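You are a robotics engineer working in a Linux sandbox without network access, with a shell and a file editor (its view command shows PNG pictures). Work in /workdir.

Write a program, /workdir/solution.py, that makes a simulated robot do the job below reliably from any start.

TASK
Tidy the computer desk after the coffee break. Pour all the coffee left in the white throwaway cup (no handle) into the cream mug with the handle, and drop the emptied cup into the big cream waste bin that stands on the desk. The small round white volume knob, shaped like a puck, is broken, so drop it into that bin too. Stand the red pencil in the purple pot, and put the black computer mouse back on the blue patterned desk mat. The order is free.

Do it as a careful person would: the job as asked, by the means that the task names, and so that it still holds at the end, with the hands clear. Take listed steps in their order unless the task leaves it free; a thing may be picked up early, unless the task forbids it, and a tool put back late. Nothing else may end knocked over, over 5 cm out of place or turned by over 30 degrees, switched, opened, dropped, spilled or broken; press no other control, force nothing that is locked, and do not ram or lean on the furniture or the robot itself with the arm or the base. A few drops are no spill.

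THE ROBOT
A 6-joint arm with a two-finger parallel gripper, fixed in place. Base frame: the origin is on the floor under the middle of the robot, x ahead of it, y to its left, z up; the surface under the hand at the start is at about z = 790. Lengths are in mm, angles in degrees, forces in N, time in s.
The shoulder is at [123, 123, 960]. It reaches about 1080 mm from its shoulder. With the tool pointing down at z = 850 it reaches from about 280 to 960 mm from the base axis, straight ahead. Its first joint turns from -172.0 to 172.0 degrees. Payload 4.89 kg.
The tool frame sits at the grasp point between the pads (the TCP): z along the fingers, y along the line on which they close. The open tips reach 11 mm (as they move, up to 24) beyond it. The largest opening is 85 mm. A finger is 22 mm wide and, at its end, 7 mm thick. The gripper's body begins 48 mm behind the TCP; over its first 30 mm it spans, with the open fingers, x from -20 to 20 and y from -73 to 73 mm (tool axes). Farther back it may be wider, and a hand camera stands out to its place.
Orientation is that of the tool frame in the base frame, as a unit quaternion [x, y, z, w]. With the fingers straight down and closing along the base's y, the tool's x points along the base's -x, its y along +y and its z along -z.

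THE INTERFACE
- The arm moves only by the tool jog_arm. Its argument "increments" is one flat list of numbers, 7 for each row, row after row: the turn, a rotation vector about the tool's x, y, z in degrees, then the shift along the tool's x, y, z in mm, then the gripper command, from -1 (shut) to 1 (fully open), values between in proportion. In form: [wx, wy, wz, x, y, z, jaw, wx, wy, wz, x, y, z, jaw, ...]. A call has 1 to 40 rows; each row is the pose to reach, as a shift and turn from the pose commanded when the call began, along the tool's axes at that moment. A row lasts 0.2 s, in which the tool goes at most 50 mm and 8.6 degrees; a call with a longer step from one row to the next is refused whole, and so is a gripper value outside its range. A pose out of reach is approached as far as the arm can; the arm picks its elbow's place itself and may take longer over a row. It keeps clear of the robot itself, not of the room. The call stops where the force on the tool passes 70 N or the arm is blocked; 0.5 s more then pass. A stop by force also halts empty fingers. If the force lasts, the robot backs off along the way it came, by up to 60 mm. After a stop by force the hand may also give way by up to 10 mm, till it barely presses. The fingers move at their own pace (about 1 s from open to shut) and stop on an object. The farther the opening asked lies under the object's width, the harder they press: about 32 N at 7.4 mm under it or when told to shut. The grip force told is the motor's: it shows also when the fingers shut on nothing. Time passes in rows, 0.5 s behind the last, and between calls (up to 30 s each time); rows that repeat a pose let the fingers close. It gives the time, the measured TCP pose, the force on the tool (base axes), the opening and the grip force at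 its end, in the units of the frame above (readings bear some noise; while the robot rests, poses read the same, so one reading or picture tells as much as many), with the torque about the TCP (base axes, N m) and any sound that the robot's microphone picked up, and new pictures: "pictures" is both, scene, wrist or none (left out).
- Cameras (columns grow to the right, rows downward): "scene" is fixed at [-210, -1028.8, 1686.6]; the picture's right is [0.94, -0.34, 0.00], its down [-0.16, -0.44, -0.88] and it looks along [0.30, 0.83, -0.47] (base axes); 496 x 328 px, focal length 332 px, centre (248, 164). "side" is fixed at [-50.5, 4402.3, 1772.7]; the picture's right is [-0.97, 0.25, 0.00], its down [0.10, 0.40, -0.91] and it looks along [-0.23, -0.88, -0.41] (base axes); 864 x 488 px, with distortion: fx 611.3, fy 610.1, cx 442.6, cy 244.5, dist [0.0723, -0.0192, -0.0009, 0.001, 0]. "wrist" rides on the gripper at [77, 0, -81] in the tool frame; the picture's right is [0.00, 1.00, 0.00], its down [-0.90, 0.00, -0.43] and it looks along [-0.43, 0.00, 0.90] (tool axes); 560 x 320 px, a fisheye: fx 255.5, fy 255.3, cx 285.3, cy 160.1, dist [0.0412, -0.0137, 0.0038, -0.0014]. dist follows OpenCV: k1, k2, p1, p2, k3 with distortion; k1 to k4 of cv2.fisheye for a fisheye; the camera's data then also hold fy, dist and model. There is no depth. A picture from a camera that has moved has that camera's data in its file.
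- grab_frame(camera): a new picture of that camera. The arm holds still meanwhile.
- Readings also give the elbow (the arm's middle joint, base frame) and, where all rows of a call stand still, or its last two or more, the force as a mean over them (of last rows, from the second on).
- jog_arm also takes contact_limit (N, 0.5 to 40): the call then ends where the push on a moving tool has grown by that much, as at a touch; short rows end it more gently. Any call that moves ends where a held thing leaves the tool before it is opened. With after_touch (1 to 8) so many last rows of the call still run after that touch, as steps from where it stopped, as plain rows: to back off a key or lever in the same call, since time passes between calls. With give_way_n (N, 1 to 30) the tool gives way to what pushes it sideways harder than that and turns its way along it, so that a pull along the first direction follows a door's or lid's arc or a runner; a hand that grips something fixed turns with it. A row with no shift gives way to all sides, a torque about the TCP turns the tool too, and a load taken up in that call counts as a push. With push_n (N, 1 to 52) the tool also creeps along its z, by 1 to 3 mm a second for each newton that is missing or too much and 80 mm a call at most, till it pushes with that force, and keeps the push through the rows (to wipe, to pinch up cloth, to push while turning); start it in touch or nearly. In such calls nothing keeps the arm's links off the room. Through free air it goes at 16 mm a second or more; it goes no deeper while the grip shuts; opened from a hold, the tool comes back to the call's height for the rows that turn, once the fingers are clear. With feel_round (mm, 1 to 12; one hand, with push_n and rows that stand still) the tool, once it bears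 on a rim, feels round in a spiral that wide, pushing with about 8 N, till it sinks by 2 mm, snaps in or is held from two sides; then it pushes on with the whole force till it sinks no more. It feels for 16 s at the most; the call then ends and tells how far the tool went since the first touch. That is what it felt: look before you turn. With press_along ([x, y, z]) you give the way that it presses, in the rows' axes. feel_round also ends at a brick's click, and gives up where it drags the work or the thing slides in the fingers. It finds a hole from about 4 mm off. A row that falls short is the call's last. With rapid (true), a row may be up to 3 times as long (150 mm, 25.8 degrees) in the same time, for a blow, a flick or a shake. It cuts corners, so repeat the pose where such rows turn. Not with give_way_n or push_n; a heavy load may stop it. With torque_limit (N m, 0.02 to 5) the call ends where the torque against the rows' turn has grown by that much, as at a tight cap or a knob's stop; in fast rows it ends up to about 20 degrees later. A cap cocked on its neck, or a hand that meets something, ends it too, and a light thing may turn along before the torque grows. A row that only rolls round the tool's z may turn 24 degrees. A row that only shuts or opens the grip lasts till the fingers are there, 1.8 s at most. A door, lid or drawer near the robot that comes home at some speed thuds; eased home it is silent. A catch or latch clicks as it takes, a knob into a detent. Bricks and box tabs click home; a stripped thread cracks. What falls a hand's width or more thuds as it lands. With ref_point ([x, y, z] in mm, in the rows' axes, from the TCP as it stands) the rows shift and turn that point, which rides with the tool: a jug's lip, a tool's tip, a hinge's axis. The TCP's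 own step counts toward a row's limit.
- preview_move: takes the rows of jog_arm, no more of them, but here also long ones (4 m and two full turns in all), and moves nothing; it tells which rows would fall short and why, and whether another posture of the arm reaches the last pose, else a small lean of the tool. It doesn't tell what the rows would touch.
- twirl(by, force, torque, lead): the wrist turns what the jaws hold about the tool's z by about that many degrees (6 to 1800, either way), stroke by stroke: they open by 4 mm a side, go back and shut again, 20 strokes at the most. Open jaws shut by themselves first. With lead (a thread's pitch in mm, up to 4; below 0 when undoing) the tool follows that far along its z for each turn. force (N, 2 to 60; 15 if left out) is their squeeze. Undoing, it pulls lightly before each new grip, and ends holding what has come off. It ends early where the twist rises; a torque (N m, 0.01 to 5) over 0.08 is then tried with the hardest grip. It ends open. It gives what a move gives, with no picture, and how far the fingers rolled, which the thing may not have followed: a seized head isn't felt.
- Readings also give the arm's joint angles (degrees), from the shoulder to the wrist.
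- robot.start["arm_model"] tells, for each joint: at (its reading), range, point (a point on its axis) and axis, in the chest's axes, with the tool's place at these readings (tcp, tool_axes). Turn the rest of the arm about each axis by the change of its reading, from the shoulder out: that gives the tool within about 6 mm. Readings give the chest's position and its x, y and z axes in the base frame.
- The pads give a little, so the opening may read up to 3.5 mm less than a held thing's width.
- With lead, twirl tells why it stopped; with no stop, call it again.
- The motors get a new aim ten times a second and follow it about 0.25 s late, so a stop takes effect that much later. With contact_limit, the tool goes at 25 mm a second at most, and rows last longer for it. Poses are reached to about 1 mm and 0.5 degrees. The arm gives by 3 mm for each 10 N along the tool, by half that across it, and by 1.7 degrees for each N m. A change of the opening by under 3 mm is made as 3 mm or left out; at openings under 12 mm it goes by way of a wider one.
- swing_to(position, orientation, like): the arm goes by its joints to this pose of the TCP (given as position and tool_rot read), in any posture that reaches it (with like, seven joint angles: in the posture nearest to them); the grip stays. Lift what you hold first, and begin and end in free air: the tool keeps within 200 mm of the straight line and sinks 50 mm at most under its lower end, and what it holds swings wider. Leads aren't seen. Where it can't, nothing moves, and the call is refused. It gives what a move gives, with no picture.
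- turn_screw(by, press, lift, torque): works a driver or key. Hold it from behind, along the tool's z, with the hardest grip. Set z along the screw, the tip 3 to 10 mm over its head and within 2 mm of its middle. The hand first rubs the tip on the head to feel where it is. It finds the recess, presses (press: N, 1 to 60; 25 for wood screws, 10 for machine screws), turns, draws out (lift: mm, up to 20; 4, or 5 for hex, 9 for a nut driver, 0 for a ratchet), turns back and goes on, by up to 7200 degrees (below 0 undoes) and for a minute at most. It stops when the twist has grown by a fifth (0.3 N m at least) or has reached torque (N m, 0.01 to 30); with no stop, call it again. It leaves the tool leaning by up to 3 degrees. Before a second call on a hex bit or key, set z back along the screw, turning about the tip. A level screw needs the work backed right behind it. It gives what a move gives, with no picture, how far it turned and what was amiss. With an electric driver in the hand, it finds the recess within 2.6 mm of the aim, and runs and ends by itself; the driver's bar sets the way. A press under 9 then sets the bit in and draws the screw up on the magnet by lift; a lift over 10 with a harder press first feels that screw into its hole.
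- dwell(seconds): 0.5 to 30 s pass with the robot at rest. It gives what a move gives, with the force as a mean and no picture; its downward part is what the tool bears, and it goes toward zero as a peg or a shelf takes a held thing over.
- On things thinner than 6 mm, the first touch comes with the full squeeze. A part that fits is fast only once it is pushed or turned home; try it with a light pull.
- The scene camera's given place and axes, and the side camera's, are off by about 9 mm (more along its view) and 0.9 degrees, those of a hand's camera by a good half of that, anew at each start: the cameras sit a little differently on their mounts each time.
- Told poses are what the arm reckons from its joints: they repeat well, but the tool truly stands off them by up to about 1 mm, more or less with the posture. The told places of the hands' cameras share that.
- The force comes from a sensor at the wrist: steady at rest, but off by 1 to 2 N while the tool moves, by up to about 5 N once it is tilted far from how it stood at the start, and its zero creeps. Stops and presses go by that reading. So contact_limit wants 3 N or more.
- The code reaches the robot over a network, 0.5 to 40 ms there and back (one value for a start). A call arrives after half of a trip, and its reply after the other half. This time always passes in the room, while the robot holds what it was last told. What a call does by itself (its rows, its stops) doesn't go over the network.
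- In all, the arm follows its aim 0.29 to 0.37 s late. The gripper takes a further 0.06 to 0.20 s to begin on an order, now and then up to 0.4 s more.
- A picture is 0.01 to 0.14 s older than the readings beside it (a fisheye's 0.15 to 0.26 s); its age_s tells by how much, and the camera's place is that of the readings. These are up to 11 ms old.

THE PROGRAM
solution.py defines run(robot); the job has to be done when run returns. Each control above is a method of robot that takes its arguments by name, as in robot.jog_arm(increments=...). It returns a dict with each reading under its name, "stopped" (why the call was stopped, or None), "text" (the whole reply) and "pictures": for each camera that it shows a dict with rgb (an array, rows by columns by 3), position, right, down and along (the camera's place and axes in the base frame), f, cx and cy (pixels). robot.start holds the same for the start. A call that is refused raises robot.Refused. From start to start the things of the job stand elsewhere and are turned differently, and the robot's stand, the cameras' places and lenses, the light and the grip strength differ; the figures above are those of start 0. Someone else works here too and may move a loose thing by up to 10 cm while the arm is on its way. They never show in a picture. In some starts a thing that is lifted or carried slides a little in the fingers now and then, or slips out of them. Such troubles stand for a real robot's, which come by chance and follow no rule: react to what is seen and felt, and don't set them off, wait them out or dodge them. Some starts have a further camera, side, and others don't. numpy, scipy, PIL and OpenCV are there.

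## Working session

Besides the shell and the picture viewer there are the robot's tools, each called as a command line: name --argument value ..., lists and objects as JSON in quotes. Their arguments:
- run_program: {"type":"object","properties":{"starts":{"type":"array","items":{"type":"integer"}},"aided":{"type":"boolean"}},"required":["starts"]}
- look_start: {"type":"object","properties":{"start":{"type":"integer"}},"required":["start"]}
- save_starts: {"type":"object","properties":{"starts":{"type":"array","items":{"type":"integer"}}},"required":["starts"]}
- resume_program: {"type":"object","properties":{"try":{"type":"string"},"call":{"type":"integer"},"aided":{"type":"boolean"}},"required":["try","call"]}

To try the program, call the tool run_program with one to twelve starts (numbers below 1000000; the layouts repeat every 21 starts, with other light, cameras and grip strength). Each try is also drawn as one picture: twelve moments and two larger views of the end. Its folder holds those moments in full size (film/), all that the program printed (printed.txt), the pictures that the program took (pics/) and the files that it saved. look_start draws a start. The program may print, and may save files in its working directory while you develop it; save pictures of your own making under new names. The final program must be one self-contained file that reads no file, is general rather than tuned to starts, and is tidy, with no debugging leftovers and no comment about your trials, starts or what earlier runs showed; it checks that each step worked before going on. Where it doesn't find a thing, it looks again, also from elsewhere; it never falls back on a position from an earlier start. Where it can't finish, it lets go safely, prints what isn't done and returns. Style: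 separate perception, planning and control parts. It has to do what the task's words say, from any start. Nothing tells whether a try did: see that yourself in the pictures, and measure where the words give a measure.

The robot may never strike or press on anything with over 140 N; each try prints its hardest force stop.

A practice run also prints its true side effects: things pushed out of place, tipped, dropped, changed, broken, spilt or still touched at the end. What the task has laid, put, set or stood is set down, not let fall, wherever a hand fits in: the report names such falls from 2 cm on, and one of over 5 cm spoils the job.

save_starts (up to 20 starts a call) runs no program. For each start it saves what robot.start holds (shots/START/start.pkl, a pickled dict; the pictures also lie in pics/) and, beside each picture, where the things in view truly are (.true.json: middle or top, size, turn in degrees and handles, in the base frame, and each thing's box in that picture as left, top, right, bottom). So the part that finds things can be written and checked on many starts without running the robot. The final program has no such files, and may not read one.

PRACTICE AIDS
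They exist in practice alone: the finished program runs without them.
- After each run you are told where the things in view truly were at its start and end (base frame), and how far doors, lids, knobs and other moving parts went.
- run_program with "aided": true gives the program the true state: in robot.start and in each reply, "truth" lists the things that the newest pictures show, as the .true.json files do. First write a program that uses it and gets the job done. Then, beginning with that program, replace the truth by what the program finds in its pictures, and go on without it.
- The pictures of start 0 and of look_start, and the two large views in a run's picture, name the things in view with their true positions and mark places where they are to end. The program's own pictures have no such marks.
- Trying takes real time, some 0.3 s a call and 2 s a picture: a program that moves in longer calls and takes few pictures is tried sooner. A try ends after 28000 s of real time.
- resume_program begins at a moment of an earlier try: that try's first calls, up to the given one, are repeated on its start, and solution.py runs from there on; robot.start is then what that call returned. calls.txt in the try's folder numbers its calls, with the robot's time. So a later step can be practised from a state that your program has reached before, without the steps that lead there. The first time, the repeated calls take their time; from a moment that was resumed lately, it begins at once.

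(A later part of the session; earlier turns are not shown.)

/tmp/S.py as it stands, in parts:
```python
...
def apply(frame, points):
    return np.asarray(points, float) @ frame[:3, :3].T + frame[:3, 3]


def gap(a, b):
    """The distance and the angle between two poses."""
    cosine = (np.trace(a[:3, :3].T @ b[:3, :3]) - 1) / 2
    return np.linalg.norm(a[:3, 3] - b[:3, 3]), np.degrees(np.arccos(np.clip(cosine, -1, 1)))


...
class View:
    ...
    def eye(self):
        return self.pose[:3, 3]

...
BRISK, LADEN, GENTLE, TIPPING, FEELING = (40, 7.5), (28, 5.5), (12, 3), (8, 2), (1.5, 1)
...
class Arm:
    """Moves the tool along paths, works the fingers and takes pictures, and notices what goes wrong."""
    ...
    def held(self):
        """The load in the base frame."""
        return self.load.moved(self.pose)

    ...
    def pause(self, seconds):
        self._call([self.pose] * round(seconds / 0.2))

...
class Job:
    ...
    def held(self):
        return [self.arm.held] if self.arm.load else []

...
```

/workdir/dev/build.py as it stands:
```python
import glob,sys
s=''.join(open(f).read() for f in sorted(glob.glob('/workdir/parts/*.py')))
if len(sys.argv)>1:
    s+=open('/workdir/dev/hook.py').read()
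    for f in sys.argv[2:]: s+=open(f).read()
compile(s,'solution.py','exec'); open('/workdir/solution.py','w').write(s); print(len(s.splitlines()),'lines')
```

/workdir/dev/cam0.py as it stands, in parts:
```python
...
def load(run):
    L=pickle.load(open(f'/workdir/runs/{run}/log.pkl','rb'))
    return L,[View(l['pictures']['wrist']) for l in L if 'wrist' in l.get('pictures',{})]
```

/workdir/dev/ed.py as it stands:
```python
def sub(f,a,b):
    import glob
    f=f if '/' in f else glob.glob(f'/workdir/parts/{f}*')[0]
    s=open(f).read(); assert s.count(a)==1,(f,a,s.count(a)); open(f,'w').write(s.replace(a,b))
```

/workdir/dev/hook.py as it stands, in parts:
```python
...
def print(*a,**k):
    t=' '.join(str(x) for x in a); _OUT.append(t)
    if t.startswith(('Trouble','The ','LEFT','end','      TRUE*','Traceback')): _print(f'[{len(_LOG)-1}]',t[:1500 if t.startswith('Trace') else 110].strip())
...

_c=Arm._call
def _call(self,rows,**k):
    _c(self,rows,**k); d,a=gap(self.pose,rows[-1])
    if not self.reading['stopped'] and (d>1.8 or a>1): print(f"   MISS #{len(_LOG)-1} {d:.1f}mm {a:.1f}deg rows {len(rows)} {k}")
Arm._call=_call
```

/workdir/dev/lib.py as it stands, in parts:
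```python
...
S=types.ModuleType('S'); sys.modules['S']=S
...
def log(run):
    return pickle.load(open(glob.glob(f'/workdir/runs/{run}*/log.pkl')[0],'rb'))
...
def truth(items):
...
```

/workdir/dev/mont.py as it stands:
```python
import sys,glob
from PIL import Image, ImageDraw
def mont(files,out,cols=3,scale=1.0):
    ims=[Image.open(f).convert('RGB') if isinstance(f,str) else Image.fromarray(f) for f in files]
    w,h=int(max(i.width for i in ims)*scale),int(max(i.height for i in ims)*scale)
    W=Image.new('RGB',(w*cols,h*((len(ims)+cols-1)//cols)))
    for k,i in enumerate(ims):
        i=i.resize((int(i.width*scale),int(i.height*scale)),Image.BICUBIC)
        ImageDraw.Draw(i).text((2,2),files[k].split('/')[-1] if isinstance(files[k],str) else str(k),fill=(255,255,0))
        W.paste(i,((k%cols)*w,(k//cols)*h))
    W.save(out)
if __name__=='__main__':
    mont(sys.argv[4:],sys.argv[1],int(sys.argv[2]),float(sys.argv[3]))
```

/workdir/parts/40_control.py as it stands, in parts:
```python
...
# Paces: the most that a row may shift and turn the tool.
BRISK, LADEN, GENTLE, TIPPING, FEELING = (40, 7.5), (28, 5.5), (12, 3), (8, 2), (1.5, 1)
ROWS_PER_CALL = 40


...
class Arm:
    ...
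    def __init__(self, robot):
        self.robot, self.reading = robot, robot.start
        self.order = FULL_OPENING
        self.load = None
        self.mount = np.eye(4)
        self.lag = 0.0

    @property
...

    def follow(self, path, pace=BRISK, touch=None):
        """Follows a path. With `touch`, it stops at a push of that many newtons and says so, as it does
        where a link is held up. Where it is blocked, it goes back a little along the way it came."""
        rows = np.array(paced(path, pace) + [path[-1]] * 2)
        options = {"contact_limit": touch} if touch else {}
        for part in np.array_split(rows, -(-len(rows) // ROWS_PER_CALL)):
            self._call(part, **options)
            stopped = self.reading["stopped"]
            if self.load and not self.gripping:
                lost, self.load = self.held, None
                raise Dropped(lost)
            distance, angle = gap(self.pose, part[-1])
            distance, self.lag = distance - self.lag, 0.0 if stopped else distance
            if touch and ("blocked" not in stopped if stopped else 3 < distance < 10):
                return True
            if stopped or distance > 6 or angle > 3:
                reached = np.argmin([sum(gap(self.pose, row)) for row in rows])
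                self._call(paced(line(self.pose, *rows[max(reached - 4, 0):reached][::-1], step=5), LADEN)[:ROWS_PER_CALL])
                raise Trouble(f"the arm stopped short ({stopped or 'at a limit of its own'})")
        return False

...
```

View /workdir/view/a.png

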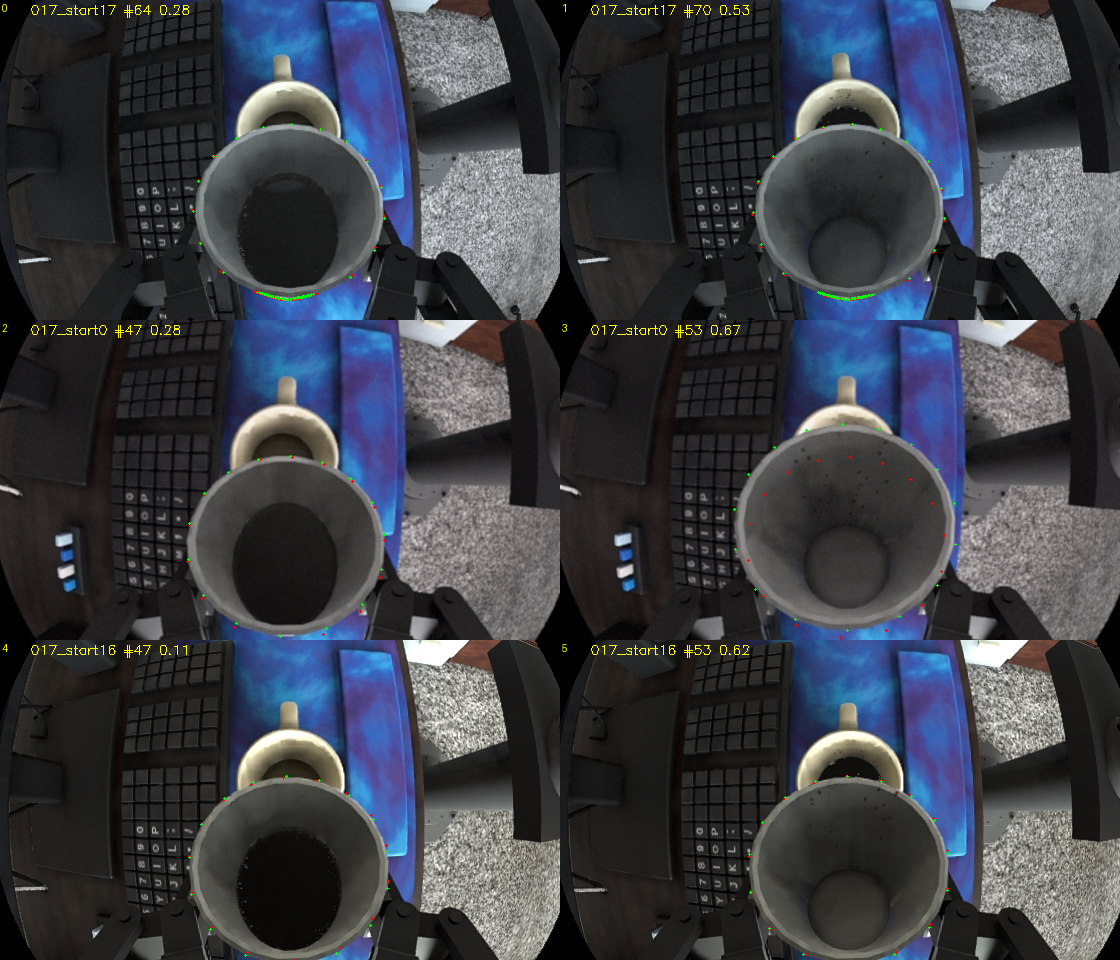

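```bash
cd /workdir/dev; cat > t16.py <<'E'
from lib import *
for run in ('017_start0','017_start2','017_start17','017_start16'):
    L=log(run); print(run)
    for i,l in enumerate(L):
        if 41<=i-(18 if run.endswith('17') else 0)<=58:
            if 'width' in l and 'dev' not in l: print('  ',i,l['time_s'],np.round(l['position']),l['width'],l['grip_force'],l['wrist_force'],l['torque'],l.get('heard'))
            if 'dev' in l and l['dev']['load']:
                T=truth(l['truth']); d=l['dev']
                if 'cup' in T: print('  ',i,'cup in tool',S.apply(np.linalg.inv(d['pose']),T['cup']['c']).round(1),T['cup']['tilt'])
E
python3 t16.py; grep -h "held cup" ../runs/01[56]*/dev.txt
```

```text
017_start0
   41 111.9 [496. 269. 846.] 85.3 0.1 [-1.0, -2.6, -1.3] [0.01, -0.2, 0.27] None
   42 113.9 [496. 269. 846.] 61.2 11.3 [-1.3, -3.5, 2.4] [-0.01, -0.13, 0.3] None
   43 115.0 [496. 269. 846.] 61.2 11.6 [-2.3, -3.6, 2.8] [0.03, -0.25, 0.32] None
   44 117.0 [496. 269. 880.] 61.2 11.1 [-1.1, -2.7, -2.4] [-0.01, -0.22, 0.29] None
   45 cup in tool [-10.   -0.5   9. ] 0
   46 124.9 [563. 164. 968.] 60.8 10.2 [0.6, -0.6, -2.6] [-0.05, 0.05, -0.01] None
   47 cup in tool [-9.5 -0.9  8.7] 39
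   48 127.2 [562. 166. 940.] 60.8 10.5 [0.3, -0.8, -2.2] [-0.01, 0.01, 0.0] None
   49 131.9 [566. 121. 945.] 60.8 8.6 [1.3, 1.5, -0.3] [-0.12, 0.13, 0.18] None
   50 134.5 [566. 121. 945.] 60.8 8.4 [1.6, 1.6, -0.3] [-0.13, 0.17, 0.21] None
   51 139.2 [562. 166. 941.] 60.1 4.2 [-0.3, -1.1, -2.4] [-0.02, -0.06, 0.04] None
   52 141.3 [563. 165. 968.] 60.1 4.1 [0.3, -0.3, -1.9] [-0.07, 0.02, -0.02] None
   53 cup in tool [ 4.3 -0.5  8.7] 31
   54 146.2 [ 534. -190. 1112.] 60.1 4.4 [0.9, -1.8, -3.5] [-0.21, 0.06, -0.09] None
   55 cup in tool [4.8 0.2 8.2] 6
   56 150.4 [ 536. -484. 1126.] 60.1 4.1 [0.6, 0.5, -1.8] [-0.1, 0.13, 0.0] None
   57 156.1 [ 537. -484. 1012.] 60.1 3.9 [0.5, 0.3, -2.7] [-0.12, 0.11, 0.01] None
   58 157.3 [ 537. -484. 1012.] 85.3 0.0 [1.4, 0.7, -2.4] [-0.17, 0.24, -0.02] thud
017_start2
   41 101.3 [478. 213. 845.] 61.6 12.2 [1.2, 1.5, 0.3] [0.03, 0.02, -0.22] None
   42 102.3 [478. 213. 845.] 61.6 12.4 [1.4, 1.0, 0.0] [0.02, 0.01, -0.22] None
   43 104.3 [478. 213. 880.] 61.6 12.1 [1.7, 0.6, -1.1] [0.0, 0.05, -0.28] None
   44 cup in tool [-8.8 -1.   8.7] 0
   45 111.9 [529. 103. 966.] 61.6 12.0 [0.8, 0.5, -0.7] [-0.03, 0.06, -0.07] None
   46 cup in tool [-8.5 -0.9  9.1] 36
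   47 114.0 [529. 106. 940.] 61.6 11.7 [0.4, 0.3, -0.5] [-0.03, 0.02, -0.02] None
   48 118.6 [536.  63. 946.] 60.8 9.5 [-0.8, -0.4, -0.7] [0.09, 0.01, -0.07] None
   49 121.2 [536.  63. 946.] 60.8 9.6 [-0.5, 0.0, -1.0] [0.1, 0.04, -0.01] None
   50 125.8 [529. 106. 939.] 60.4 8.2 [-0.2, 1.0, -0.5] [-0.12, -0.06, -0.02] None
   51 127.9 [530. 104. 966.] 60.4 8.5 [0.6, 0.8, -0.4] [-0.1, 0.04, -0.07] None
   52 cup in tool [0.9 0.2 8.8] 30
   53 131.7 [ 527.  -92. 1113.] 60.4 8.3 [0.3, 0.1, -1.0] [-0.08, -0.02, -0.03] None
   54 cup in tool [ 0.2 -0.6  8.9] 4
   55 135.4 [ 449. -381. 1129.] 60.4 8.5 [-0.6, 0.3, -0.5] [-0.05, -0.08, 0.05] None
   56 141.0 [ 448. -380. 1015.] 60.4 7.9 [-0.2, 0.2, -0.2] [-0.02, -0.04, 0.04] None
   57 142.2 [ 448. -380. 1015.] 85.2 0.1 [-0.5, 0.5, -0.1] [-0.07, -0.09, 0.05] thud
   58 144.6 [ 447. -381. 1128.] 85.2 0.0 [-0.3, -0.1, -0.5] [-0.02, -0.04, 0.02] None
017_start17
   59 140.8 [528. 214. 846.] 62.8 16.1 [-0.5, -0.1, -0.5] [-0.05, -0.08, 0.16] None
   60 141.9 [528. 214. 846.] 62.8 16.0 [-0.3, -0.2, -0.6] [-0.05, -0.06, 0.13] None
   61 144.0 [528. 214. 880.] 62.8 15.9 [-0.5, -0.4, -1.5] [-0.04, -0.07, 0.13] None
   62 cup in tool [-8.  -0.6 10.7] 0
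   63 151.9 [595. 106. 968.] 62.8 16.1 [-0.3, -0.6, -2.2] [-0.02, -0.02, 0.07] None
   64 cup in tool [-8.7  0.1 10.5] 34
   65 154.1 [594. 106. 941.] 62.8 16.2 [-0.3, -0.7, -1.4] [0.04, -0.01, 0.07] None
   66 158.8 [591.  63. 945.] 62.8 15.4 [-0.3, -0.3, 2.1] [-0.3, -0.03, -0.12] None
   67 161.5 [590.  63. 945.] 62.8 15.6 [-0.2, -0.3, 1.9] [-0.28, -0.03, -0.11] None
   68 166.2 [594. 106. 941.] 62.8 15.5 [-0.2, -0.1, -1.7] [-0.1, 0.01, 0.08] None
   69 168.3 [594. 106. 967.] 62.8 15.3 [0.0, 0.0, -1.4] [-0.09, 0.03, 0.03] None
   70 cup in tool [-8.8 -0.3 10.5] 35
   71 173.1 [ 576. -208. 1114.] 62.8 15.5 [0.0, -0.3, -1.0] [-0.05, 0.0, 0.06] None
   72 cup in tool [-8.5 -0.6 10.6] 10
   73 177.1 [ 572. -516. 1131.] 62.4 13.9 [0.4, -0.5, -0.6] [0.05, 0.1, 0.03] None
   74 182.8 [ 573. -516. 1019.] 62.4 13.9 [0.0, 0.3, -0.8] [-0.05, 0.03, 0.05] None
   75 184.1 [ 573. -516. 1019.] 85.2 0.1 [-0.3, 0.3, -0.7] [-0.05, -0.01, 0.06] thud
   76 186.6 [ 573. -516. 1131.] 85.2 0.0 [0.0, -0.2, -0.9] [-0.01, 0.04, 0.01] None
017_start16
   41 111.3 [479. 212. 845.] 85.2 0.0 [0.8, -1.2, -1.5] [-0.17, -0.02, 0.0] None
   42 113.0 [479. 213. 845.] 61.2 13.8 [0.5, -0.4, -0.8] [-0.15, -0.09, 0.06] None
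   43 114.2 [479. 213. 845.] 61.2 14.1 [1.2, -0.5, -0.6] [-0.15, -0.05, -0.03] None
   44 116.3 [479. 213. 880.] 61.2 13.9 [0.5, -1.4, -2.8] [-0.2, -0.04, 0.03] None
   45 cup in tool [-9.9 -0.   8.5] 0
   46 124.2 [540. 105. 967.] 61.2 13.5 [0.4, -0.7, -2.3] [-0.07, 0.05, 0.02] None
   47 cup in tool [-9.3 -0.5  8.6] 35
   48 126.5 [540. 106. 940.] 61.2 14.1 [0.5, -0.4, -1.6] [-0.04, 0.06, 0.0] None
   49 131.2 [540.  62. 945.] 61.2 13.4 [-0.6, 1.6, 1.6] [-0.28, -0.03, -0.08] None
   50 133.9 [540.  62. 945.] 61.2 13.3 [-0.2, 1.5, 1.6] [-0.28, -0.01, -0.04] None
   51 138.7 [540. 105. 941.] 61.2 13.1 [0.1, -0.4, -1.3] [-0.04, 0.01, 0.01] None
   52 140.8 [540. 105. 968.] 61.2 13.4 [0.4, 0.0, -1.4] [-0.14, 0.06, -0.01] None
   53 cup in tool [-8.7 -0.7  8.4] 35
   54 145.6 [ 549. -216. 1113.] 61.2 13.6 [0.3, -0.6, -2.2] [-0.19, 0.05, 0.02] None
   55 cup in tool [-9.5  0.2  8.4] 11
   56 149.7 [ 546. -521. 1130.] 61.2 13.9 [0.2, 0.4, -1.1] [-0.11, 0.06, 0.02] None
   57 155.4 [ 547. -522. 1018.] 61.2 13.3 [0.2, -0.1, -0.2] [-0.01, 0.03, 0.06] None
   58 156.7 [ 547. -522. 1018.] 85.2 0.2 [0.5, -0.3, -0.4] [0.0, 0.07, 0.04] thud
      held cup: true-believed in tool [ 7.   0.2 -2.7] tilt 13 believed 11
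```

```bash
cd /workdir/dev; cat > t16.py <<'E'
from lib import *
import os
for f in sorted(glob.glob('/workdir/runs/01[3-9]*/log.pkl')+glob.glob('/workdir/runs/0[2-9]*/log.pkl')):
    if len(sys.argv)>1 and f.split('/')[-2]<sys.argv[1]: continue
    try: L=pickle.load(open(f,'rb'))
    except Exception as e: print(f,e); continue
    idx=[i for i,l in enumerate(L) if 'dev' in l and l['dev']['load'] and l['dev']['load'][0]=='cup']
    if not idx: continue
    s=[]
    for i in range(idx[0]-2,idx[-1]+3):
        if i>=len(L): break
        l=L[i]
        if 'dev' in l:
            T=truth(l.get('truth',[]))
            if 'cup' in T:
                p=S.apply(np.linalg.inv(l['dev']['pose']),T['cup']['c']); s.append(f"({p[0]:.0f},{p[2]:.0f})")
        else: s.append(f"{l['grip_force']:.0f}")
    print(f.split('/')[-2],' '.join(s))
E
python3 t16.py; ls ../runs; grep -l -i "crush\|dent\|squash" ../runs/*/*.txt | head
```

```text
013_start4 11 11 (-9,10) 10 11 (-9,9) 10 (-4,12) 9 (-3,12) 8 8 8 (0,12) 7 (0,12) 8 7
014_start4 8 8 (-0,11) 8 (-1,11) 8 (-1,11)
015_start5 12 11 (-9,8) 11 12 (-10,9) 12 10 11 10 (-9,9) 10 (-9,8) 11 11
015_start6 9 8 (-9,10) 9 8 (-9,10) 9 8 8 8 (-8,10) 7 (-8,10) 8 8
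015_start7 13 13 (-9,9) 13 13 (-8,10) 12 13 12 13 (-9,10) 13 (-8,10) 13 12
015_start8 10 9 (-8,9) 10 9 (-8,9) 9 8 9 9 (-9,9) 9 (-9,9) 8 8
016_start10 13 12 (-9,9) 13 13 (-8,9) 13 12 12 11 (-9,10) 12 (-8,9) 13 12
016_start11 24 23 (-7,12) 23 23 (-7,12) 23 20 20 19 (-7,12) 20 (-6,12) 19 20
016_start12 17 16 (-9,9) 13 13 (-10,11) 13 12 12 12 (-9,10) 12 (-9,10) 12 12
016_start13 11 10 (-8,9) 11 10 (-9,10) 10 10 9 10 (-8,10) 7 (-3,9) 6 7
016_start14 15 15 (-8,10) 15 14 (-9,9) 15 15 14 14 (-8,9) 14 (-9,10) 14 14
016_start2 12 12 (-9,9) 13 12 (-9,9) 12 12 12 12 (-9,9) 12 (-9,9) 12 11
016_start8 11 11 (-8,9) 11 11 (-9,9) 10 10 9 10 (-8,9) 10 (-9,9) 9 10
016_start9 19 19 (-9,8) 20 20 (-10,7) 20 12 11 11 (-8,8) 11 (-8,8) 11 12
017_start0 12 11 (-10,9) 10 (-10,9) 10 9 8 4 4 (4,9) 4 (5,8) 4 4
017_start15 17 17 (-9,10) 17 (-9,9) 16 16 16 13 14 (-8,10) 14 (-8,10) 14 13
017_start16 14 14 (-10,8) 14 (-9,9) 14 13 13 13 13 (-9,8) 14 (-10,8) 14 13
017_start17 16 16 (-8,11) 16 (-9,11) 16 15 16 16 15 (-9,11) 16 (-8,11) 14 14
017_start18 12 12 (-9,10) 12 (-9,9) 12 11 11 11 11 (-9,9) 11 (-10,9) 11 11
017_start19 10 10 (-8,10) 9 (-9,10) 10 9 9 9 9 (-8,10) 9 (-8,10) 9 9
017_start2 12 12 (-9,9) 12 (-9,9) 12 10 10 8 8 (1,9) 8 (0,9) 8 8
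017_start6 20 19 (-7,13) 19 (-7,13) 19 19 18 18 18 (-6,13) 18 (-6,13) 18 18
003_start0
004_start0
005_start0
006_start0
007_start0
008_start0
009_start20
010_start1
011_start2
012_start3
013_start4
014_start4
015_start5
015_start6
015_start7
015_start8
016_start10
016_start11
016_start12
016_start13
016_start14
016_start2
016_start8
016_start9
017_start0
017_start15
017_start16
017_start17
017_start18
017_start19
017_start2
017_start6
```

```bash
cd /workdir/dev; cat > /tmp/e.py <<'E'
import sys; sys.path.insert(0,'/workdir/dev')
from ed import sub
sub('40','''        self.mount = np.eye(4)
        self.lag = 0.0
''','''        self.mount = np.eye(4)
''')
sub('40','''BRISK, LADEN, GENTLE, TIPPING, FEELING = (40, 7.5), (28, 5.5), (12, 3), (8, 2), (1.5, 1)
ROWS_PER_CALL = 40
''','''BRISK, LADEN, GENTLE, FEELING = (40, 7.5), (28, 5.5), (12, 3), (1.5, 1)
ROWS_PER_CALL = 40
LEAST_GRIP = 13.0
''')
sub('40','''    def follow(self, path, pace=BRISK, touch=None):''','''    def _keep_hold(self):
        """Takes up the slack in a light grip, without crushing what is held."""
        if self.load and self.reading["grip_force"] < LEAST_GRIP and self.order > 1.5 * self.load.shape.girth:
            self.order -= 3

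    def follow(self, path, pace=BRISK, touch=None):''')
sub('40','''            self._call(part, **options)
            stopped = self.reading["stopped"]
''','''            self._keep_hold()
            self._call(part, **options)
            if not self.reading["stopped"] and gap(self.pose, part[-1])[0] > 1.5:
                self.pause(0.2)
            stopped = self.reading["stopped"]
''')
sub('40','''            distance, self.lag = distance - self.lag, 0.0 if stopped else distance
''','')
E
python3 /tmp/e.py; grep -n TIPPING ../parts/*; python3 - <<'E'
s=open('/workdir/dev/hook.py').read()
s=s.replace("""    _c(self,rows,**k); d,a=gap(self.pose,rows[-1])
    if not self.reading['stopped'] and (d>1.8 or a>1): print(f"   MISS #{len(_LOG)-1} {d:.1f}mm {a:.1f}deg rows {len(rows)} {k}")""",
"""    _c(self,rows,**k); d,a=gap(self.pose,rows[-1])
    if len(rows)==1 and _P[0] is not None: d,a=gap(self.pose,_P[0])
    late=_P[0] is not None; _P[0]=rows[-1] if d>1.5 and len(rows)>2 and not self.reading['stopped'] else None
    if late and not self.reading['stopped'] and (d>1.2 or a>1): print(f"   MISS #{len(_LOG)-1} {d:.1f}mm {a:.1f}deg rows {len(rows)} {k}")""").replace("_c=Arm._call","_c=Arm._call; _P=[None]")
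open('/workdir/dev/hook.py','w').write(s)
E
cd /workdir; python3 dev/build.py dev
```

```text
1701 lines
```

run_program --starts '[0,1,3,5,7,21,22,23]' --aided true

```text
start 0: the program ran to its end; ended at 351 s after 159 calls; force stops 0; side effects: none; picture: runs/018_start0/film.png
truly, at the start (base frame, mm): mixing cup middle [498.0, 266.0, 833.0], turned -177.0 degrees; mug middle [569.0, 92.0, 840.0], turned -87.0 degrees; volume knob middle [559.0, 590.0, 807.0], turned -177.0 degrees; pencil middle [455.0, 484.0, 797.0], turned -87.0 degrees; printed pot top [580.0, 411.0, 797.0], turned -177.0 degrees; fan test stand middle [-909.0, 3494.0, 893.0], turned 0.0 degrees; computer mouse middle [592.0, -306.0, 808.0], turned 70.0 degrees; desk mat middle [565.0, 240.0, 791.0], turned -177.0 degrees
truly, at the end (base frame, mm): mixing cup middle [559.0, -484.0, 834.0], turned 155.0 degrees; mug middle [569.0, 92.0, 840.0], turned -87.0 degrees; volume knob middle [520.0, -535.0, 815.0], turned 158.0 degrees; printed pot top [580.0, 411.0, 797.0], turned -177.0 degrees; fan test stand middle [-909.0, 3494.0, 893.0], turned 0.0 degrees; computer mouse middle [577.0, -121.0, 811.0], turned 95.0 degrees; desk mat middle [565.0, 240.0, 791.0], turned -177.0 degrees; wrist rest middle [476.0, 54.0, 799.0], turned -177.0 degrees; desk speaker middle [880.0, -180.0, 850.0], turned -90.0 degrees; keyboard middle [701.0, 148.0, 808.0], turned -87.0 degrees; standing desk top top [600.0, 0.0, 790.0], turned -90.0 degrees; monitor middle [924.0, 30.0, 1062.0], turned -90.0 degrees; cream waste bin middle [534.0, -492.0, 908.0], turned 9.0 degrees; desk speaker middle [790.0, -420.0, 850.0], turned -90.0 degrees
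truly, parts that move: drive dock copy button slides from 0 (shut) to 4 (open) mm: -0 at the start, -0 to -0 on the way, -0 at the end; middle computer fan turns from 0 (shut) to 360 (open) degrees: 0 at the start, 0 to 0 on the way, 0 at the end; top computer fan turns from 0 (shut) to 360 (open) degrees: 0 at the start, 0 to 0 on the way, 0 at the end; small printer file dial turns from 0 (shut) to 120 (open) degrees: 0 at the start, 0 to 0 on the way, 0 at the end; bottom computer fan turns from 0 (shut) to 360 (open) degrees: 0 at the start, 0 to 0 on the way, 0 at the end; small printer door turns from 0 (shut) to 110 (open) degrees: 0 at the start, 0 to 0 on the way, 0 at the end; computer power switch turns from 0 (shut) to 44 (open) degrees: -0 at the start, -0 to -0 on the way, -0 at the end
[79] Trouble: the pencil slipped out of the fingers.
[121] Trouble: the mouse slipped out of the fingers.
[135] Trouble: the mouse slipped out of the fingers.
[159] LEFT []
[159] end t 350.8 calls 160 real 565

start 1: the program ran to its end; ended at 273 s after 113 calls; force stops 0; side effects: none; picture: runs/018_start1/film.png
truly, at the start (base frame, mm): mixing cup middle [580.0, 210.0, 833.0], turned 180.0 degrees; mug middle [640.0, 32.0, 840.0], turned -90.0 degrees; volume knob middle [660.0, 530.0, 807.0], turned 180.0 degrees; pencil middle [550.0, 430.0, 797.0], turned -90.0 degrees; printed pot top [670.0, 350.0, 797.0], turned 180.0 degrees; fan test stand middle [-819.0, 3468.0, 893.0], turned -4.0 degrees; computer mouse middle [750.0, -310.0, 808.0], turned -100.0 degrees; desk mat middle [645.0, 180.0, 791.0], turned 180.0 degrees
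truly, at the end (base frame, mm): mixing cup middle [694.0, -523.0, 825.0], turned 21.0 degrees; mug middle [640.0, 32.0, 840.0], turned -90.0 degrees; volume knob middle [662.0, -467.0, 808.0], turned 144.0 degrees; pencil middle [670.0, 330.0, 881.0], turned 88.0 degrees; printed pot top [670.0, 350.0, 797.0], turned 180.0 degrees; fan test stand middle [-819.0, 3468.0, 893.0], turned -4.0 degrees; computer mouse middle [636.0, -179.0, 811.0], turned -89.0 degrees; desk mat middle [645.0, 180.0, 791.0], turned 180.0 degrees; wrist rest middle [545.0, 0.0, 799.0], turned 180.0 degrees; desk speaker middle [930.0, -180.0, 850.0], turned -90.0 degrees; desk speaker middle [840.0, -420.0, 850.0], turned -90.0 degrees; keyboard middle [775.0, 80.0, 808.0], turned -90.0 degrees; cream waste bin middle [672.0, -518.0, 908.0], turned 92.0 degrees; standing desk top top [650.0, 0.0, 790.0], turned -90.0 degrees; monitor middle [974.0, 30.0, 1062.0], turned -90.0 degrees
truly, parts that move: drive dock copy button slides from 0 (shut) to 4 (open) mm: -0 at the start, -0 to -0 on the way, -0 at the end; computer power switch turns from 0 (shut) to 44 (open) degrees: -0 at the start, -0 to -0 on the way, -0 at the end; middle computer fan turns from 0 (shut) to 360 (open) degrees: 0 at the start, 0 to 0 on the way, 0 at the end; top computer fan turns from 0 (shut) to 360 (open) degrees: 0 at the start, 0 to 0 on the way, 0 at the end; bottom computer fan turns from 0 (shut) to 360 (open) degrees: 0 at the start, 0 to 0 on the way, 0 at the end
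[113] LEFT []
[113] end t 272.8 calls 114 real 449

start 3: the program ran to its end; ended at 273 s after 115 calls; force stops 0; side effects: none; picture: runs/018_start3/film.png
truly, at the start (base frame, mm): mixing cup middle [520.0, 216.0, 833.0], turned -180.0 degrees; mug middle [581.0, 39.0, 840.0], turned -90.0 degrees; cream waste bin top [567.0, -555.0, 793.0], turned -28.0 degrees; volume knob middle [598.0, 537.0, 807.0], turned -180.0 degrees; pencil middle [488.0, 436.0, 797.0], turned -90.0 degrees; printed pot top [609.0, 357.0, 797.0], turned -180.0 degrees; fan test stand middle [-909.0, 3444.0, 893.0], turned 0.0 degrees; computer mouse middle [710.0, -320.0, 808.0], turned 77.0 degrees; desk mat middle [585.0, 187.0, 791.0], turned -180.0 degrees
truly, at the end (base frame, mm): mixing cup middle [556.0, -547.0, 834.0], turned 172.0 degrees; mug middle [581.0, 39.0, 840.0], turned -90.0 degrees; volume knob middle [607.0, -523.0, 808.0], turned -138.0 degrees; pencil middle [600.0, 344.0, 880.0], turned 58.0 degrees; printed pot top [609.0, 357.0, 797.0], turned -180.0 degrees; fan test stand middle [-909.0, 3444.0, 893.0], turned 0.0 degrees; computer mouse middle [588.0, -174.0, 811.0], turned 90.0 degrees; desk mat middle [585.0, 187.0, 791.0], turned -180.0 degrees; wrist rest middle [486.0, 6.0, 799.0], turned -180.0 degrees; desk speaker middle [880.0, -230.0, 850.0], turned -90.0 degrees; keyboard middle [716.0, 88.0, 808.0], turned -90.0 degrees; standing desk top top [600.0, -50.0, 790.0], turned -90.0 degrees; monitor middle [924.0, -20.0, 1062.0], turned -90.0 degrees; desk speaker middle [790.0, -470.0, 850.0], turned -90.0 degrees; cream waste bin middle [567.0, -556.0, 908.0], turned -28.0 degrees
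truly, parts that move: drive dock copy button slides from 0 (shut) to 4 (open) mm: -0 at the start, -0 to -0 on the way, -0 at the end; computer power switch turns from 0 (shut) to 44 (open) degrees: -0 at the start, -0 to -0 on the way, -0 at the end; middle computer fan turns from 0 (shut) to 360 (open) degrees: 0 at the start, 0 to 0 on the way, 0 at the end; top computer fan turns from 0 (shut) to 360 (open) degrees: 0 at the start, 0 to 0 on the way, 0 at the end
[115] LEFT []
[115] end t 273.4 calls 116 real 457

start 5: the program ran to its end; ended at 267 s after 116 calls; force stops 0; side effects: none; picture: runs/018_start5/film.png
truly, at the start (base frame, mm): mixing cup middle [580.0, 210.0, 833.0], turned 180.0 degrees; mug middle [640.0, 32.0, 840.0], turned -90.0 degrees; volume knob middle [660.0, 530.0, 807.0], turned 180.0 degrees; pencil middle [550.0, 430.0, 797.0], turned -90.0 degrees; printed pot top [670.0, 350.0, 797.0], turned 180.0 degrees; fan test stand middle [-859.0, 3494.0, 893.0], turned 0.0 degrees; computer mouse middle [671.0, -325.0, 808.0], turned 110.0 degrees; desk mat middle [645.0, 180.0, 791.0], turned 180.0 degrees
truly, at the end (base frame, mm): mixing cup middle [644.0, -507.0, 825.0], turned 179.0 degrees; mug middle [640.0, 32.0, 840.0], turned -90.0 degrees; volume knob middle [631.0, -569.0, 815.0], turned 12.0 degrees; pencil middle [670.0, 330.0, 881.0], turned 87.0 degrees; printed pot top [670.0, 350.0, 797.0], turned 180.0 degrees; fan test stand middle [-859.0, 3494.0, 893.0], turned 0.0 degrees; computer mouse middle [625.0, -192.0, 811.0], turned 90.0 degrees; desk mat middle [645.0, 180.0, 791.0], turned 180.0 degrees; wrist rest middle [545.0, 0.0, 799.0], turned 180.0 degrees; desk speaker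 middle [930.0, -180.0, 850.0], turned -90.0 degrees; desk speaker middle [840.0, -420.0, 850.0], turned -90.0 degrees; cream waste bin middle [640.0, -530.0, 908.0], turned -58.0 degrees; keyboard middle [775.0, 80.0, 808.0], turned -90.0 degrees; standing desk top top [650.0, 0.0, 790.0], turned -90.0 degrees; monitor middle [974.0, 30.0, 1062.0], turned -90.0 degrees
truly, parts that move: drive dock copy button slides from 0 (shut) to 4 (open) mm: -0 at the start, -0 to -0 on the way, -0 at the end; computer power switch turns from 0 (shut) to 44 (open) degrees: -0 at the start, -0 to -0 on the way, -0 at the end; middle computer fan turns from 0 (shut) to 360 (open) degrees: 0 at the start, 0 to 0 on the way, 0 at the end; top computer fan turns from 0 (shut) to 360 (open) degrees: 0 at the start, 0 to 0 on the way, 0 at the end
[116] LEFT []
[116] end t 266.7 calls 117 real 449

start 7: the program ran to its end; ended at 397 s after 155 calls; force stops 0; side effects: none; picture: runs/018_start7/film.png
truly, at the start (base frame, mm): mixing cup middle [480.0, 210.0, 833.0], turned 180.0 degrees; mug middle [540.0, 32.0, 840.0], turned -90.0 degrees; cream waste bin top [514.0, -538.0, 793.0], turned 1.0 degrees; volume knob middle [560.0, 530.0, 807.0], turned 180.0 degrees; pencil middle [450.0, 430.0, 797.0], turned -90.0 degrees; printed pot top [570.0, 350.0, 797.0], turned 180.0 degrees; fan test stand middle [-959.0, 3494.0, 893.0], turned 0.0 degrees; computer mouse middle [531.0, -311.0, 808.0], turned 162.0 degrees; desk mat middle [545.0, 180.0, 791.0], turned 180.0 degrees
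truly, at the end (base frame, mm): mixing cup middle [501.0, -554.0, 834.0], turned 123.0 degrees; mug middle [540.0, 32.0, 840.0], turned -90.0 degrees; cream waste bin top [513.0, -539.0, 793.0], turned 1.0 degrees; volume knob middle [569.0, -530.0, 815.0], turned 107.0 degrees; pencil middle [451.0, 430.0, 797.0], turned -90.0 degrees; printed pot top [570.0, 350.0, 797.0], turned 180.0 degrees; fan test stand middle [-959.0, 3494.0, 893.0], turned 0.0 degrees; computer mouse middle [543.0, -180.0, 811.0], turned 90.0 degrees; desk mat middle [545.0, 180.0, 791.0], turned 180.0 degrees; wrist rest middle [445.0, 0.0, 799.0], turned 180.0 degrees; desk speaker middle [830.0, -180.0, 850.0], turned -90.0 degrees; desk speaker middle [740.0, -420.0, 850.0], turned -90.0 degrees; keyboard middle [675.0, 80.0, 808.0], turned -90.0 degrees; cream waste bin middle [513.0, -539.0, 908.0], turned 1.0 degrees; standing desk top top [550.0, 0.0, 790.0], turned -90.0 degrees; monitor middle [874.0, 30.0, 1062.0], turned -90.0 degrees
truly, parts that move: drive dock copy button slides from 0 (shut) to 4 (open) mm: -0 at the start, -0 to -0 on the way, -0 at the end; computer power switch turns from 0 (shut) to 44 (open) degrees: -0 at the start, -0 to -0 on the way, -0 at the end; middle computer fan turns from 0 (shut) to 360 (open) degrees: 0 at the start, 0 to 0 on the way, 0 at the end; top computer fan turns from 0 (shut) to 360 (open) degrees: 0 at the start, 0 to 0 on the way, 0 at the end
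[90] Trouble: the pencil did not come to stand on the floor of the pot.
[99] Trouble: the pencil did not come to stand on the floor of the pot.
[108] Trouble: the pencil did not come to stand on the floor of the pot.
[117] Trouble: the pencil did not come to stand on the floor of the pot.
[126] Trouble: the pencil did not come to stand on the floor of the pot.
[137] TRUE* pencil moved by [-115.   93. -256.] tilt 18
[155] LEFT ['stand the pencil in the pot']
[155] end t 396.8 calls 156 real 668

start 21: the program ran to its end; ended at 271 s after 118 calls; force stops 0; side effects: none; picture: runs/018_start21/film.png
truly, at the start (base frame, mm): mixing cup middle [498.0, 266.0, 833.0], turned -177.0 degrees; mug middle [569.0, 92.0, 840.0], turned -87.0 degrees; volume knob middle [559.0, 590.0, 807.0], turned -177.0 degrees; pencil middle [455.0, 484.0, 797.0], turned -87.0 degrees; printed pot top [580.0, 411.0, 797.0], turned -177.0 degrees; fan test stand middle [-910.0, 3494.0, 893.0], turned 0.0 degrees; computer mouse middle [592.0, -306.0, 808.0], turned 70.0 degrees; desk mat middle [565.0, 240.0, 791.0], turned -176.0 degrees
truly, at the end (base frame, mm): mixing cup middle [548.0, -501.0, 825.0], turned 97.0 degrees; mug middle [569.0, 92.0, 840.0], turned -87.0 degrees; volume knob middle [537.0, -452.0, 808.0], turned 161.0 degrees; pencil middle [580.0, 391.0, 881.0], turned 97.0 degrees; printed pot top [580.0, 411.0, 797.0], turned -177.0 degrees; fan test stand middle [-910.0, 3494.0, 893.0], turned 0.0 degrees; computer mouse middle [589.0, -121.0, 811.0], turned 95.0 degrees; desk mat middle [565.0, 240.0, 791.0], turned -177.0 degrees; wrist rest middle [476.0, 54.0, 799.0], turned -177.0 degrees; desk speaker middle [880.0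, -180.0, 850.0], turned -90.0 degrees; keyboard middle [701.0, 148.0, 808.0], turned -87.0 degrees; standing desk top top [600.0, 0.0, 790.0], turned -90.0 degrees; monitor middle [924.0, 30.0, 1062.0], turned -90.0 degrees; cream waste bin middle [534.0, -492.0, 908.0], turned 9.0 degrees; desk speaker middle [790.0, -420.0, 850.0], turned -90.0 degrees
truly, parts that move: drive dock copy button slides from 0 (shut) to 4 (open) mm: -0 at the start, -0 to -0 on the way, -0 at the end; computer power switch turns from 0 (shut) to 44 (open) degrees: -0 at the start, -0 to -0 on the way, -0 at the end; middle computer fan turns from 0 (shut) to 360 (open) degrees: 0 at the start, 0 to 0 on the way, 0 at the end; top computer fan turns from 0 (shut) to 360 (open) degrees: 0 at the start, 0 to 0 on the way, 0 at the end; bottom computer fan turns from 0 (shut) to 360 (open) degrees: 0 at the start, 0 to 0 on the way, 0 at the end; small printer file dial turns from 0 (shut) to 120 (open) degrees: 0 at the start, 0 to 0 on the way, 0 at the end
[118] LEFT []
[118] end t 271.1 calls 119 real 456

start 22: the program ran to its end; ended at 394 s after 180 calls; force stops 0; side effects: none; picture: runs/018_start22/film.png
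truly, at the start (base frame, mm): mixing cup middle [580.0, 210.0, 833.0], turned 180.0 degrees; mug middle [640.0, 32.0, 840.0], turned -90.0 degrees; volume knob middle [660.0, 530.0, 807.0], turned 180.0 degrees; pencil middle [550.0, 430.0, 797.0], turned -90.0 degrees; printed pot top [670.0, 350.0, 797.0], turned 180.0 degrees; fan test stand middle [-819.0, 3468.0, 893.0], turned -4.0 degrees; computer mouse middle [750.0, -310.0, 808.0], turned -100.0 degrees; desk mat middle [645.0, 180.0, 791.0], turned 180.0 degrees
truly, at the end (base frame, mm): mixing cup middle [665.0, -551.0, 834.0], turned 153.0 degrees; mug middle [640.0, 32.0, 840.0], turned -90.0 degrees; pencil middle [670.0, 333.0, 880.0], turned 89.0 degrees; printed pot top [670.0, 350.0, 797.0], turned 180.0 degrees; fan test stand middle [-819.0, 3468.0, 893.0], turned -4.0 degrees; computer mouse middle [645.0, -181.0, 811.0], turned -90.0 degrees; desk mat middle [645.0, 180.0, 791.0], turned 180.0 degrees; wrist rest middle [545.0, 0.0, 799.0], turned 180.0 degrees; desk speaker middle [930.0, -180.0, 850.0], turned -90.0 degrees; desk speaker middle [840.0, -420.0, 850.0], turned -90.0 degrees; keyboard middle [775.0, 80.0, 808.0], turned -90.0 degrees; cream waste bin middle [673.0, -517.0, 908.0], turned 91.0 degrees; standing desk top top [650.0, 0.0, 790.0], turned -90.0 degrees; monitor middle [974.0, 30.0, 1062.0], turned -90.0 degrees
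truly, parts that move: drive dock copy button slides from 0 (shut) to 4 (open) mm: -0 at the start, -0 to -0 on the way, -0 at the end; computer power switch turns from 0 (shut) to 44 (open) degrees: -0 at the start, -0 to -0 on the way, -0 at the end; middle computer fan turns from 0 (shut) to 360 (open) degrees: 0 at the start, 0 to 0 on the way, 0 at the end; top computer fan turns from 0 (shut) to 360 (open) degrees: 0 at the start, 0 to 0 on the way, 0 at the end; small printer door turns from 0 (shut) to 110 (open) degrees: 0 at the start, 0 to 0 on the way, 0 at the end; bottom computer fan turns from 0 (shut) to 360 (open) degrees: 0 at the start, 0 to 0 on the way, 0 at the end
[101] TRUE* mouse moved by [-87. -40.   0.] tilt 0
[143] Trouble: the hand did not get round the mouse.
[156] Trouble: the mouse slipped out of the fingers.
[180] LEFT []
[180] end t 394.1 calls 181 real 630

start 23: the program ran to its end; ended at 348 s after 157 calls; force stops 0; side effects: none; picture: runs/018_start23/film.png
truly, at the start (base frame, mm): mixing cup middle [480.0, 210.0, 833.0], turned 180.0 degrees; mug middle [540.0, 32.0, 840.0], turned -90.0 degrees; cream waste bin top [451.0, -381.0, 793.0], turned 89.0 degrees; volume knob middle [560.0, 530.0, 807.0], turned 180.0 degrees; pencil middle [450.0, 430.0, 797.0], turned -90.0 degrees; printed pot top [570.0, 350.0, 797.0], turned 180.0 degrees; fan test stand middle [-959.0, 3494.0, 893.0], turned 0.0 degrees; computer mouse middle [650.0, -310.0, 808.0], turned -100.0 degrees; desk mat middle [545.0, 180.0, 791.0], turned 180.0 degrees; cream waste bin middle [451.0, -381.0, 908.0], turned 89.0 degrees
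truly, at the end (base frame, mm): mixing cup middle [469.0, -369.0, 834.0], turned 108.0 degrees; mug middle [540.0, 32.0, 840.0], turned -90.0 degrees; cream waste bin top [452.0, -380.0, 793.0], turned 89.0 degrees; volume knob middle [401.0, -387.0, 808.0], turned 92.0 degrees; pencil middle [560.0, 335.0, 881.0], turned 57.0 degrees; printed pot top [570.0, 350.0, 797.0], turned 180.0 degrees; fan test stand middle [-959.0, 3494.0, 893.0], turned 0.0 degrees; computer mouse middle [507.0, 221.0, 811.0], turned -79.0 degrees; desk mat middle [545.0, 180.0, 791.0], turned 180.0 degrees; printed pot middle [570.0, 350.0, 853.0], turned 180.0 degrees; keyboard middle [675.0, 80.0, 808.0], turned -90.0 degrees; wrist rest middle [445.0, 0.0, 799.0], turned 180.0 degrees; memory stick middle [793.0, 232.0, 819.0], turned -90.0 degrees; memory stick middle [793.0, 276.0, 819.0], turned -90.0 degrees; memory stick hub middle [795.0, 265.0, 798.0], turned -90.0 degrees; desk speaker middle [810.0, 425.0, 872.0], turned -90.0 degrees
truly, parts that move: drive dock copy button slides from 0 (shut) to 4 (open) mm: -0 at the start, -0 to -0 on the way, -0 at the end; computer power switch turns from 0 (shut) to 44 (open) degrees: -0 at the start, -0 to -0 on the way, -0 at the end; small printer file dial turns from 0 (shut) to 120 (open) degrees: 0 at the start, 0 to 0 on the way, 0 at the end; small printer power switch turns from 0 (shut) to 44 (open) degrees: -0 at the start, -0 to -0 on the way, -0 at the end; small printer door turns from 0 (shut) to 110 (open) degrees: 0 at the start, 0 to 0 on the way, 0 at the end
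[16] TRUE* knob moved by [-95.  16.   0.] tilt 0
[37] Trouble: the knob slipped out of the fingers.
[107] Trouble: the pencil slipped out of the fingers.
[157] LEFT []
[157] end t 348.2 calls 158 real 575
```

```bash
cd /workdir; for s in 0 1 3 5 7 21 22 23; do grep -H -E "MISS" runs/018_start$s/dev.txt | cut -c1-170; done | head -40; sed -n '/take..pencil/,/take..mouse/p' runs/018_start7/dev.txt | cut -c1-170 | head -30; echo; sed -n '/take..mouse/,$p' runs/018_start22/dev.txt | cut -c1-170; echo; sed -n '/take..mouse/,$p' runs/018_start23/dev.txt | cut -c1-170; cd dev; python3 t16.py 018
```

```text
runs/018_start0/dev.txt:   MISS #13 2.0mm 0.2deg rows 1 {}
runs/018_start0/dev.txt:   MISS #66 2.8mm 0.3deg rows 1 {}
runs/018_start0/dev.txt:   MISS #92 1.5mm 0.2deg rows 1 {}
runs/018_start1/dev.txt:   MISS #13 3.3mm 0.3deg rows 1 {}
runs/018_start1/dev.txt:   MISS #25 3.8mm 0.5deg rows 1 {}
runs/018_start1/dev.txt:   MISS #37 2.5mm 0.1deg rows 1 {}
runs/018_start1/dev.txt:   MISS #68 4.7mm 0.4deg rows 1 {}
runs/018_start1/dev.txt:   MISS #94 2.9mm 0.3deg rows 1 {}
runs/018_start3/dev.txt:   MISS #13 2.5mm 0.3deg rows 1 {}
runs/018_start3/dev.txt:   MISS #25 5.2mm 0.6deg rows 1 {}
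runs/018_start3/dev.txt:   MISS #37 3.5mm 0.5deg rows 1 {}
runs/018_start3/dev.txt:   MISS #57 2.0mm 0.2deg rows 1 {}
runs/018_start3/dev.txt:   MISS #69 3.8mm 0.4deg rows 1 {}
runs/018_start3/dev.txt:   MISS #83 1.5mm 0.3deg rows 1 {}
runs/018_start3/dev.txt:   MISS #96 3.3mm 0.3deg rows 1 {}
runs/018_start5/dev.txt:   MISS #8 1.9mm 0.1deg rows 1 {}
runs/018_start5/dev.txt:   MISS #14 2.7mm 0.2deg rows 1 {}
runs/018_start5/dev.txt:   MISS #26 5.2mm 0.5deg rows 1 {}
runs/018_start5/dev.txt:   MISS #33 1.8mm 0.4deg rows 1 {}
runs/018_start5/dev.txt:   MISS #39 2.7mm 0.2deg rows 1 {}
runs/018_start5/dev.txt:   MISS #61 1.8mm 0.2deg rows 1 {}
runs/018_start5/dev.txt:   MISS #71 3.7mm 0.5deg rows 1 {}
runs/018_start5/dev.txt:   MISS #97 2.7mm 0.4deg rows 1 {}
runs/018_start7/dev.txt:   MISS #13 3.6mm 0.3deg rows 1 {}
runs/018_start7/dev.txt:   MISS #25 2.5mm 0.1deg rows 1 {}
runs/018_start7/dev.txt:   MISS #37 2.4mm 0.3deg rows 1 {}
runs/018_start7/dev.txt:   MISS #63 2.3mm 0.4deg rows 1 {}
runs/018_start7/dev.txt:   MISS #69 3.6mm 0.4deg rows 1 {}
runs/018_start7/dev.txt:   MISS #83 1.5mm 0.4deg rows 1 {}
runs/018_start7/dev.txt:   MISS #136 4.1mm 0.4deg rows 1 {}
runs/018_start21/dev.txt:   MISS #6 2.2mm 0.5deg rows 1 {}
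runs/018_start21/dev.txt:   MISS #9 1.5mm 0.2deg rows 1 {}
runs/018_start21/dev.txt:   MISS #15 3.0mm 0.3deg rows 1 {}
runs/018_start21/dev.txt:   MISS #27 2.6mm 0.3deg rows 1 {}
runs/018_start21/dev.txt:   MISS #34 1.5mm 0.5deg rows 1 {}
runs/018_start21/dev.txt:   MISS #40 3.6mm 0.3deg rows 1 {}
runs/018_start21/dev.txt:   MISS #60 1.7mm 0.4deg rows 1 {}
runs/018_start21/dev.txt:   MISS #72 1.8mm 0.2deg rows 1 {}
runs/018_start21/dev.txt:   MISS #86 1.5mm 0.2deg rows 1 {}
runs/018_start21/dev.txt:   MISS #99 2.5mm 0.4deg rows 1 {}
take('pencil',) #66 t161.4 real 284
   MISS #69 3.6mm 0.4deg rows 1 {}
   #75 t178.8 [449. 496. 817.] w31.3 g0.0 F[1.8, -0.1, 2.3] STOP stopped in row 7: the force on the tool changed by as much a 
   MISS #83 1.5mm 0.4deg rows 1 {}
Trouble: the pencil did not come to stand on the floor of the pot.
take('pencil',) #90 t219.0 real 383
      held pencil: true-believed in tool [-12.   -0.2 -19.5] tilt 89 believed 180
   find pot #91 1v -> None  0.1s
      held pencil: true-believed in tool [ -6.7  -0.  -23.8] tilt 85 believed 180
      held pencil: true-believed in tool [ -6.6  -1.3 -24.3] tilt 85 believed 180
Trouble: the pencil did not come to stand on the floor of the pot.
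take('pencil',) #99 t245.7 real 429
      held pencil: true-believed in tool [ -7.2  -0.3 -24.5] tilt 85 believed 180
   find pot #100 1v -> [570. 345. 853.] err [-0.4 -4.7] 0.0s
      held pencil: true-believed in tool [-10.5   0.3 -22.6] tilt 89 believed 180
      held pencil: true-believed in tool [ -5.5   0.3 -25.8] tilt 86 believed 180
Trouble: the pencil did not come to stand on the floor of the pot.
take('pencil',) #108 t272.4 real 478
      held pencil: true-believed in tool [ -6.4  -0.5 -27.4] tilt 86 believed 180
      held pencil: true-believed in tool [ -6.2  -0.5 -27.1] tilt 87 believed 180
      held pencil: true-believed in tool [ -5.4   0.  -28.8] tilt 87 believed 180
Trouble: the pencil did not come to stand on the floor of the pot.
take('pencil',) #117 t299.1 real 523
      held pencil: true-believed in tool [ -5.3  -0.5 -28.4] tilt 86 believed 180
      held pencil: true-believed in tool [ -6.1   0.1 -29.2] tilt 86 believed 180
      held pencil: true-believed in tool [ -6.   -0.5 -30.1] tilt 85 believed 180
Trouble: the pencil did not come to stand on the floor of the pot.
put_back #126 t325.8 real 566
set_down #127 t331.6 real 575
   #130 t342.9 [450. 495. 817.] w6.8 g41.3 F[1.5, 0.4, 1.4] STOP stopped in row 14: the force on the tool changed by as much  

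take('mouse',) #95 t227.2 real 385
   MISS #98 1.6mm 0.2deg rows 1 {}
      TRUE* mouse moved by [-87. -40.   0.] tilt 0
   find mouse #109 1v -> None  0.2s
search('mouse',) #110 t256.9 real 429
   find mouse #119 1v -> None  0.4s
   MISS #121 1.6mm 0.4deg rows 1 {}
search('mouse',) #121 t277.6 real 460
   find mouse #130 1v -> None  0.2s
search('mouse',) #131 t297.3 real 490
   find mouse #140 1v -> None  0.2s
search('mouse',) #141 t317.1 real 517
Trouble: the hand did not get round the mouse.
take('mouse',) #143 t321.2 real 522
   #156 t346.3 [ 624. -198. 1001.] w10.1 g1.6 F[0.1, -0.3, -0.5] STOP stopped in row 8: the held thing left the tool; the commande thud
Trouble: the mouse slipped out of the fingers.
after_slip #156 t346.3 real 559
      TRUE mouse moved by [-27. 108.   3.] tilt 4
take('mouse',) #159 t352.0 real 568
set_down #173 t377.8 real 607
   #176 t388.4 [ 643. -181.  813.] w65.5 g35.9 F[-0.1, 0.5, 0.6] STOP stopped in row 11: the force on the tool changed by as much  
      TRUE mouse moved by [   0.    0. -188.] tilt 0
LEFT []
end t 394.1 calls 181 real 630

take('mouse',) #135 t298.6 real 503
   MISS #138 2.1mm 0.2deg rows 1 {}
set_down #150 t331.3 real 552
   #153 t342.4 [506. 220. 818.] w70.8 g26.2 F[-1.0, 0.3, 1.8] STOP stopped in row 13: the force on the tool changed by as much  
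      TRUE mouse moved by [   1.    0. -186.] tilt 0
LEFT []
end t 348.2 calls 158 real 575
018_start0 10 16 (-9,9) 17 (-9,9) 17 19 18 18 19 (-9,9) 17 (-5,7) 16 15
018_start1 22 21 (-9,10) 21 (-9,10) 21 20 21 21 21 (-9,10) 21 (-9,11) 21 20
018_start21 7 11 (-9,9) 18 (-7,9) 19 18 18 17 18 (-7,8) 16 16 (0,7) 16 16
018_start22 16 15 (-11,12) 12 (-11,12) 19 20 20 20 20 (-11,13) 20 21 (-11,13) 20 19
018_start23 14 13 (-9,10) 9 (-5,10) 17 16 16 14 14 (1,9) 13 (3,8) 13 25
018_start3 9 13 (-8,9) 21 (-9,8) 20 20 20 20 19 (-8,9) 20 20 (-8,9) 20 20
018_start5 21 21 (-9,8) 21 (-10,9) 21 18 19 19 19 (-10,8) 20 (-9,9) 19 19
018_start7 14 14 (-9,9) 14 (-9,9) 14 12 13 13 22 (-9,9) 23 (-9,9) 23 23
```

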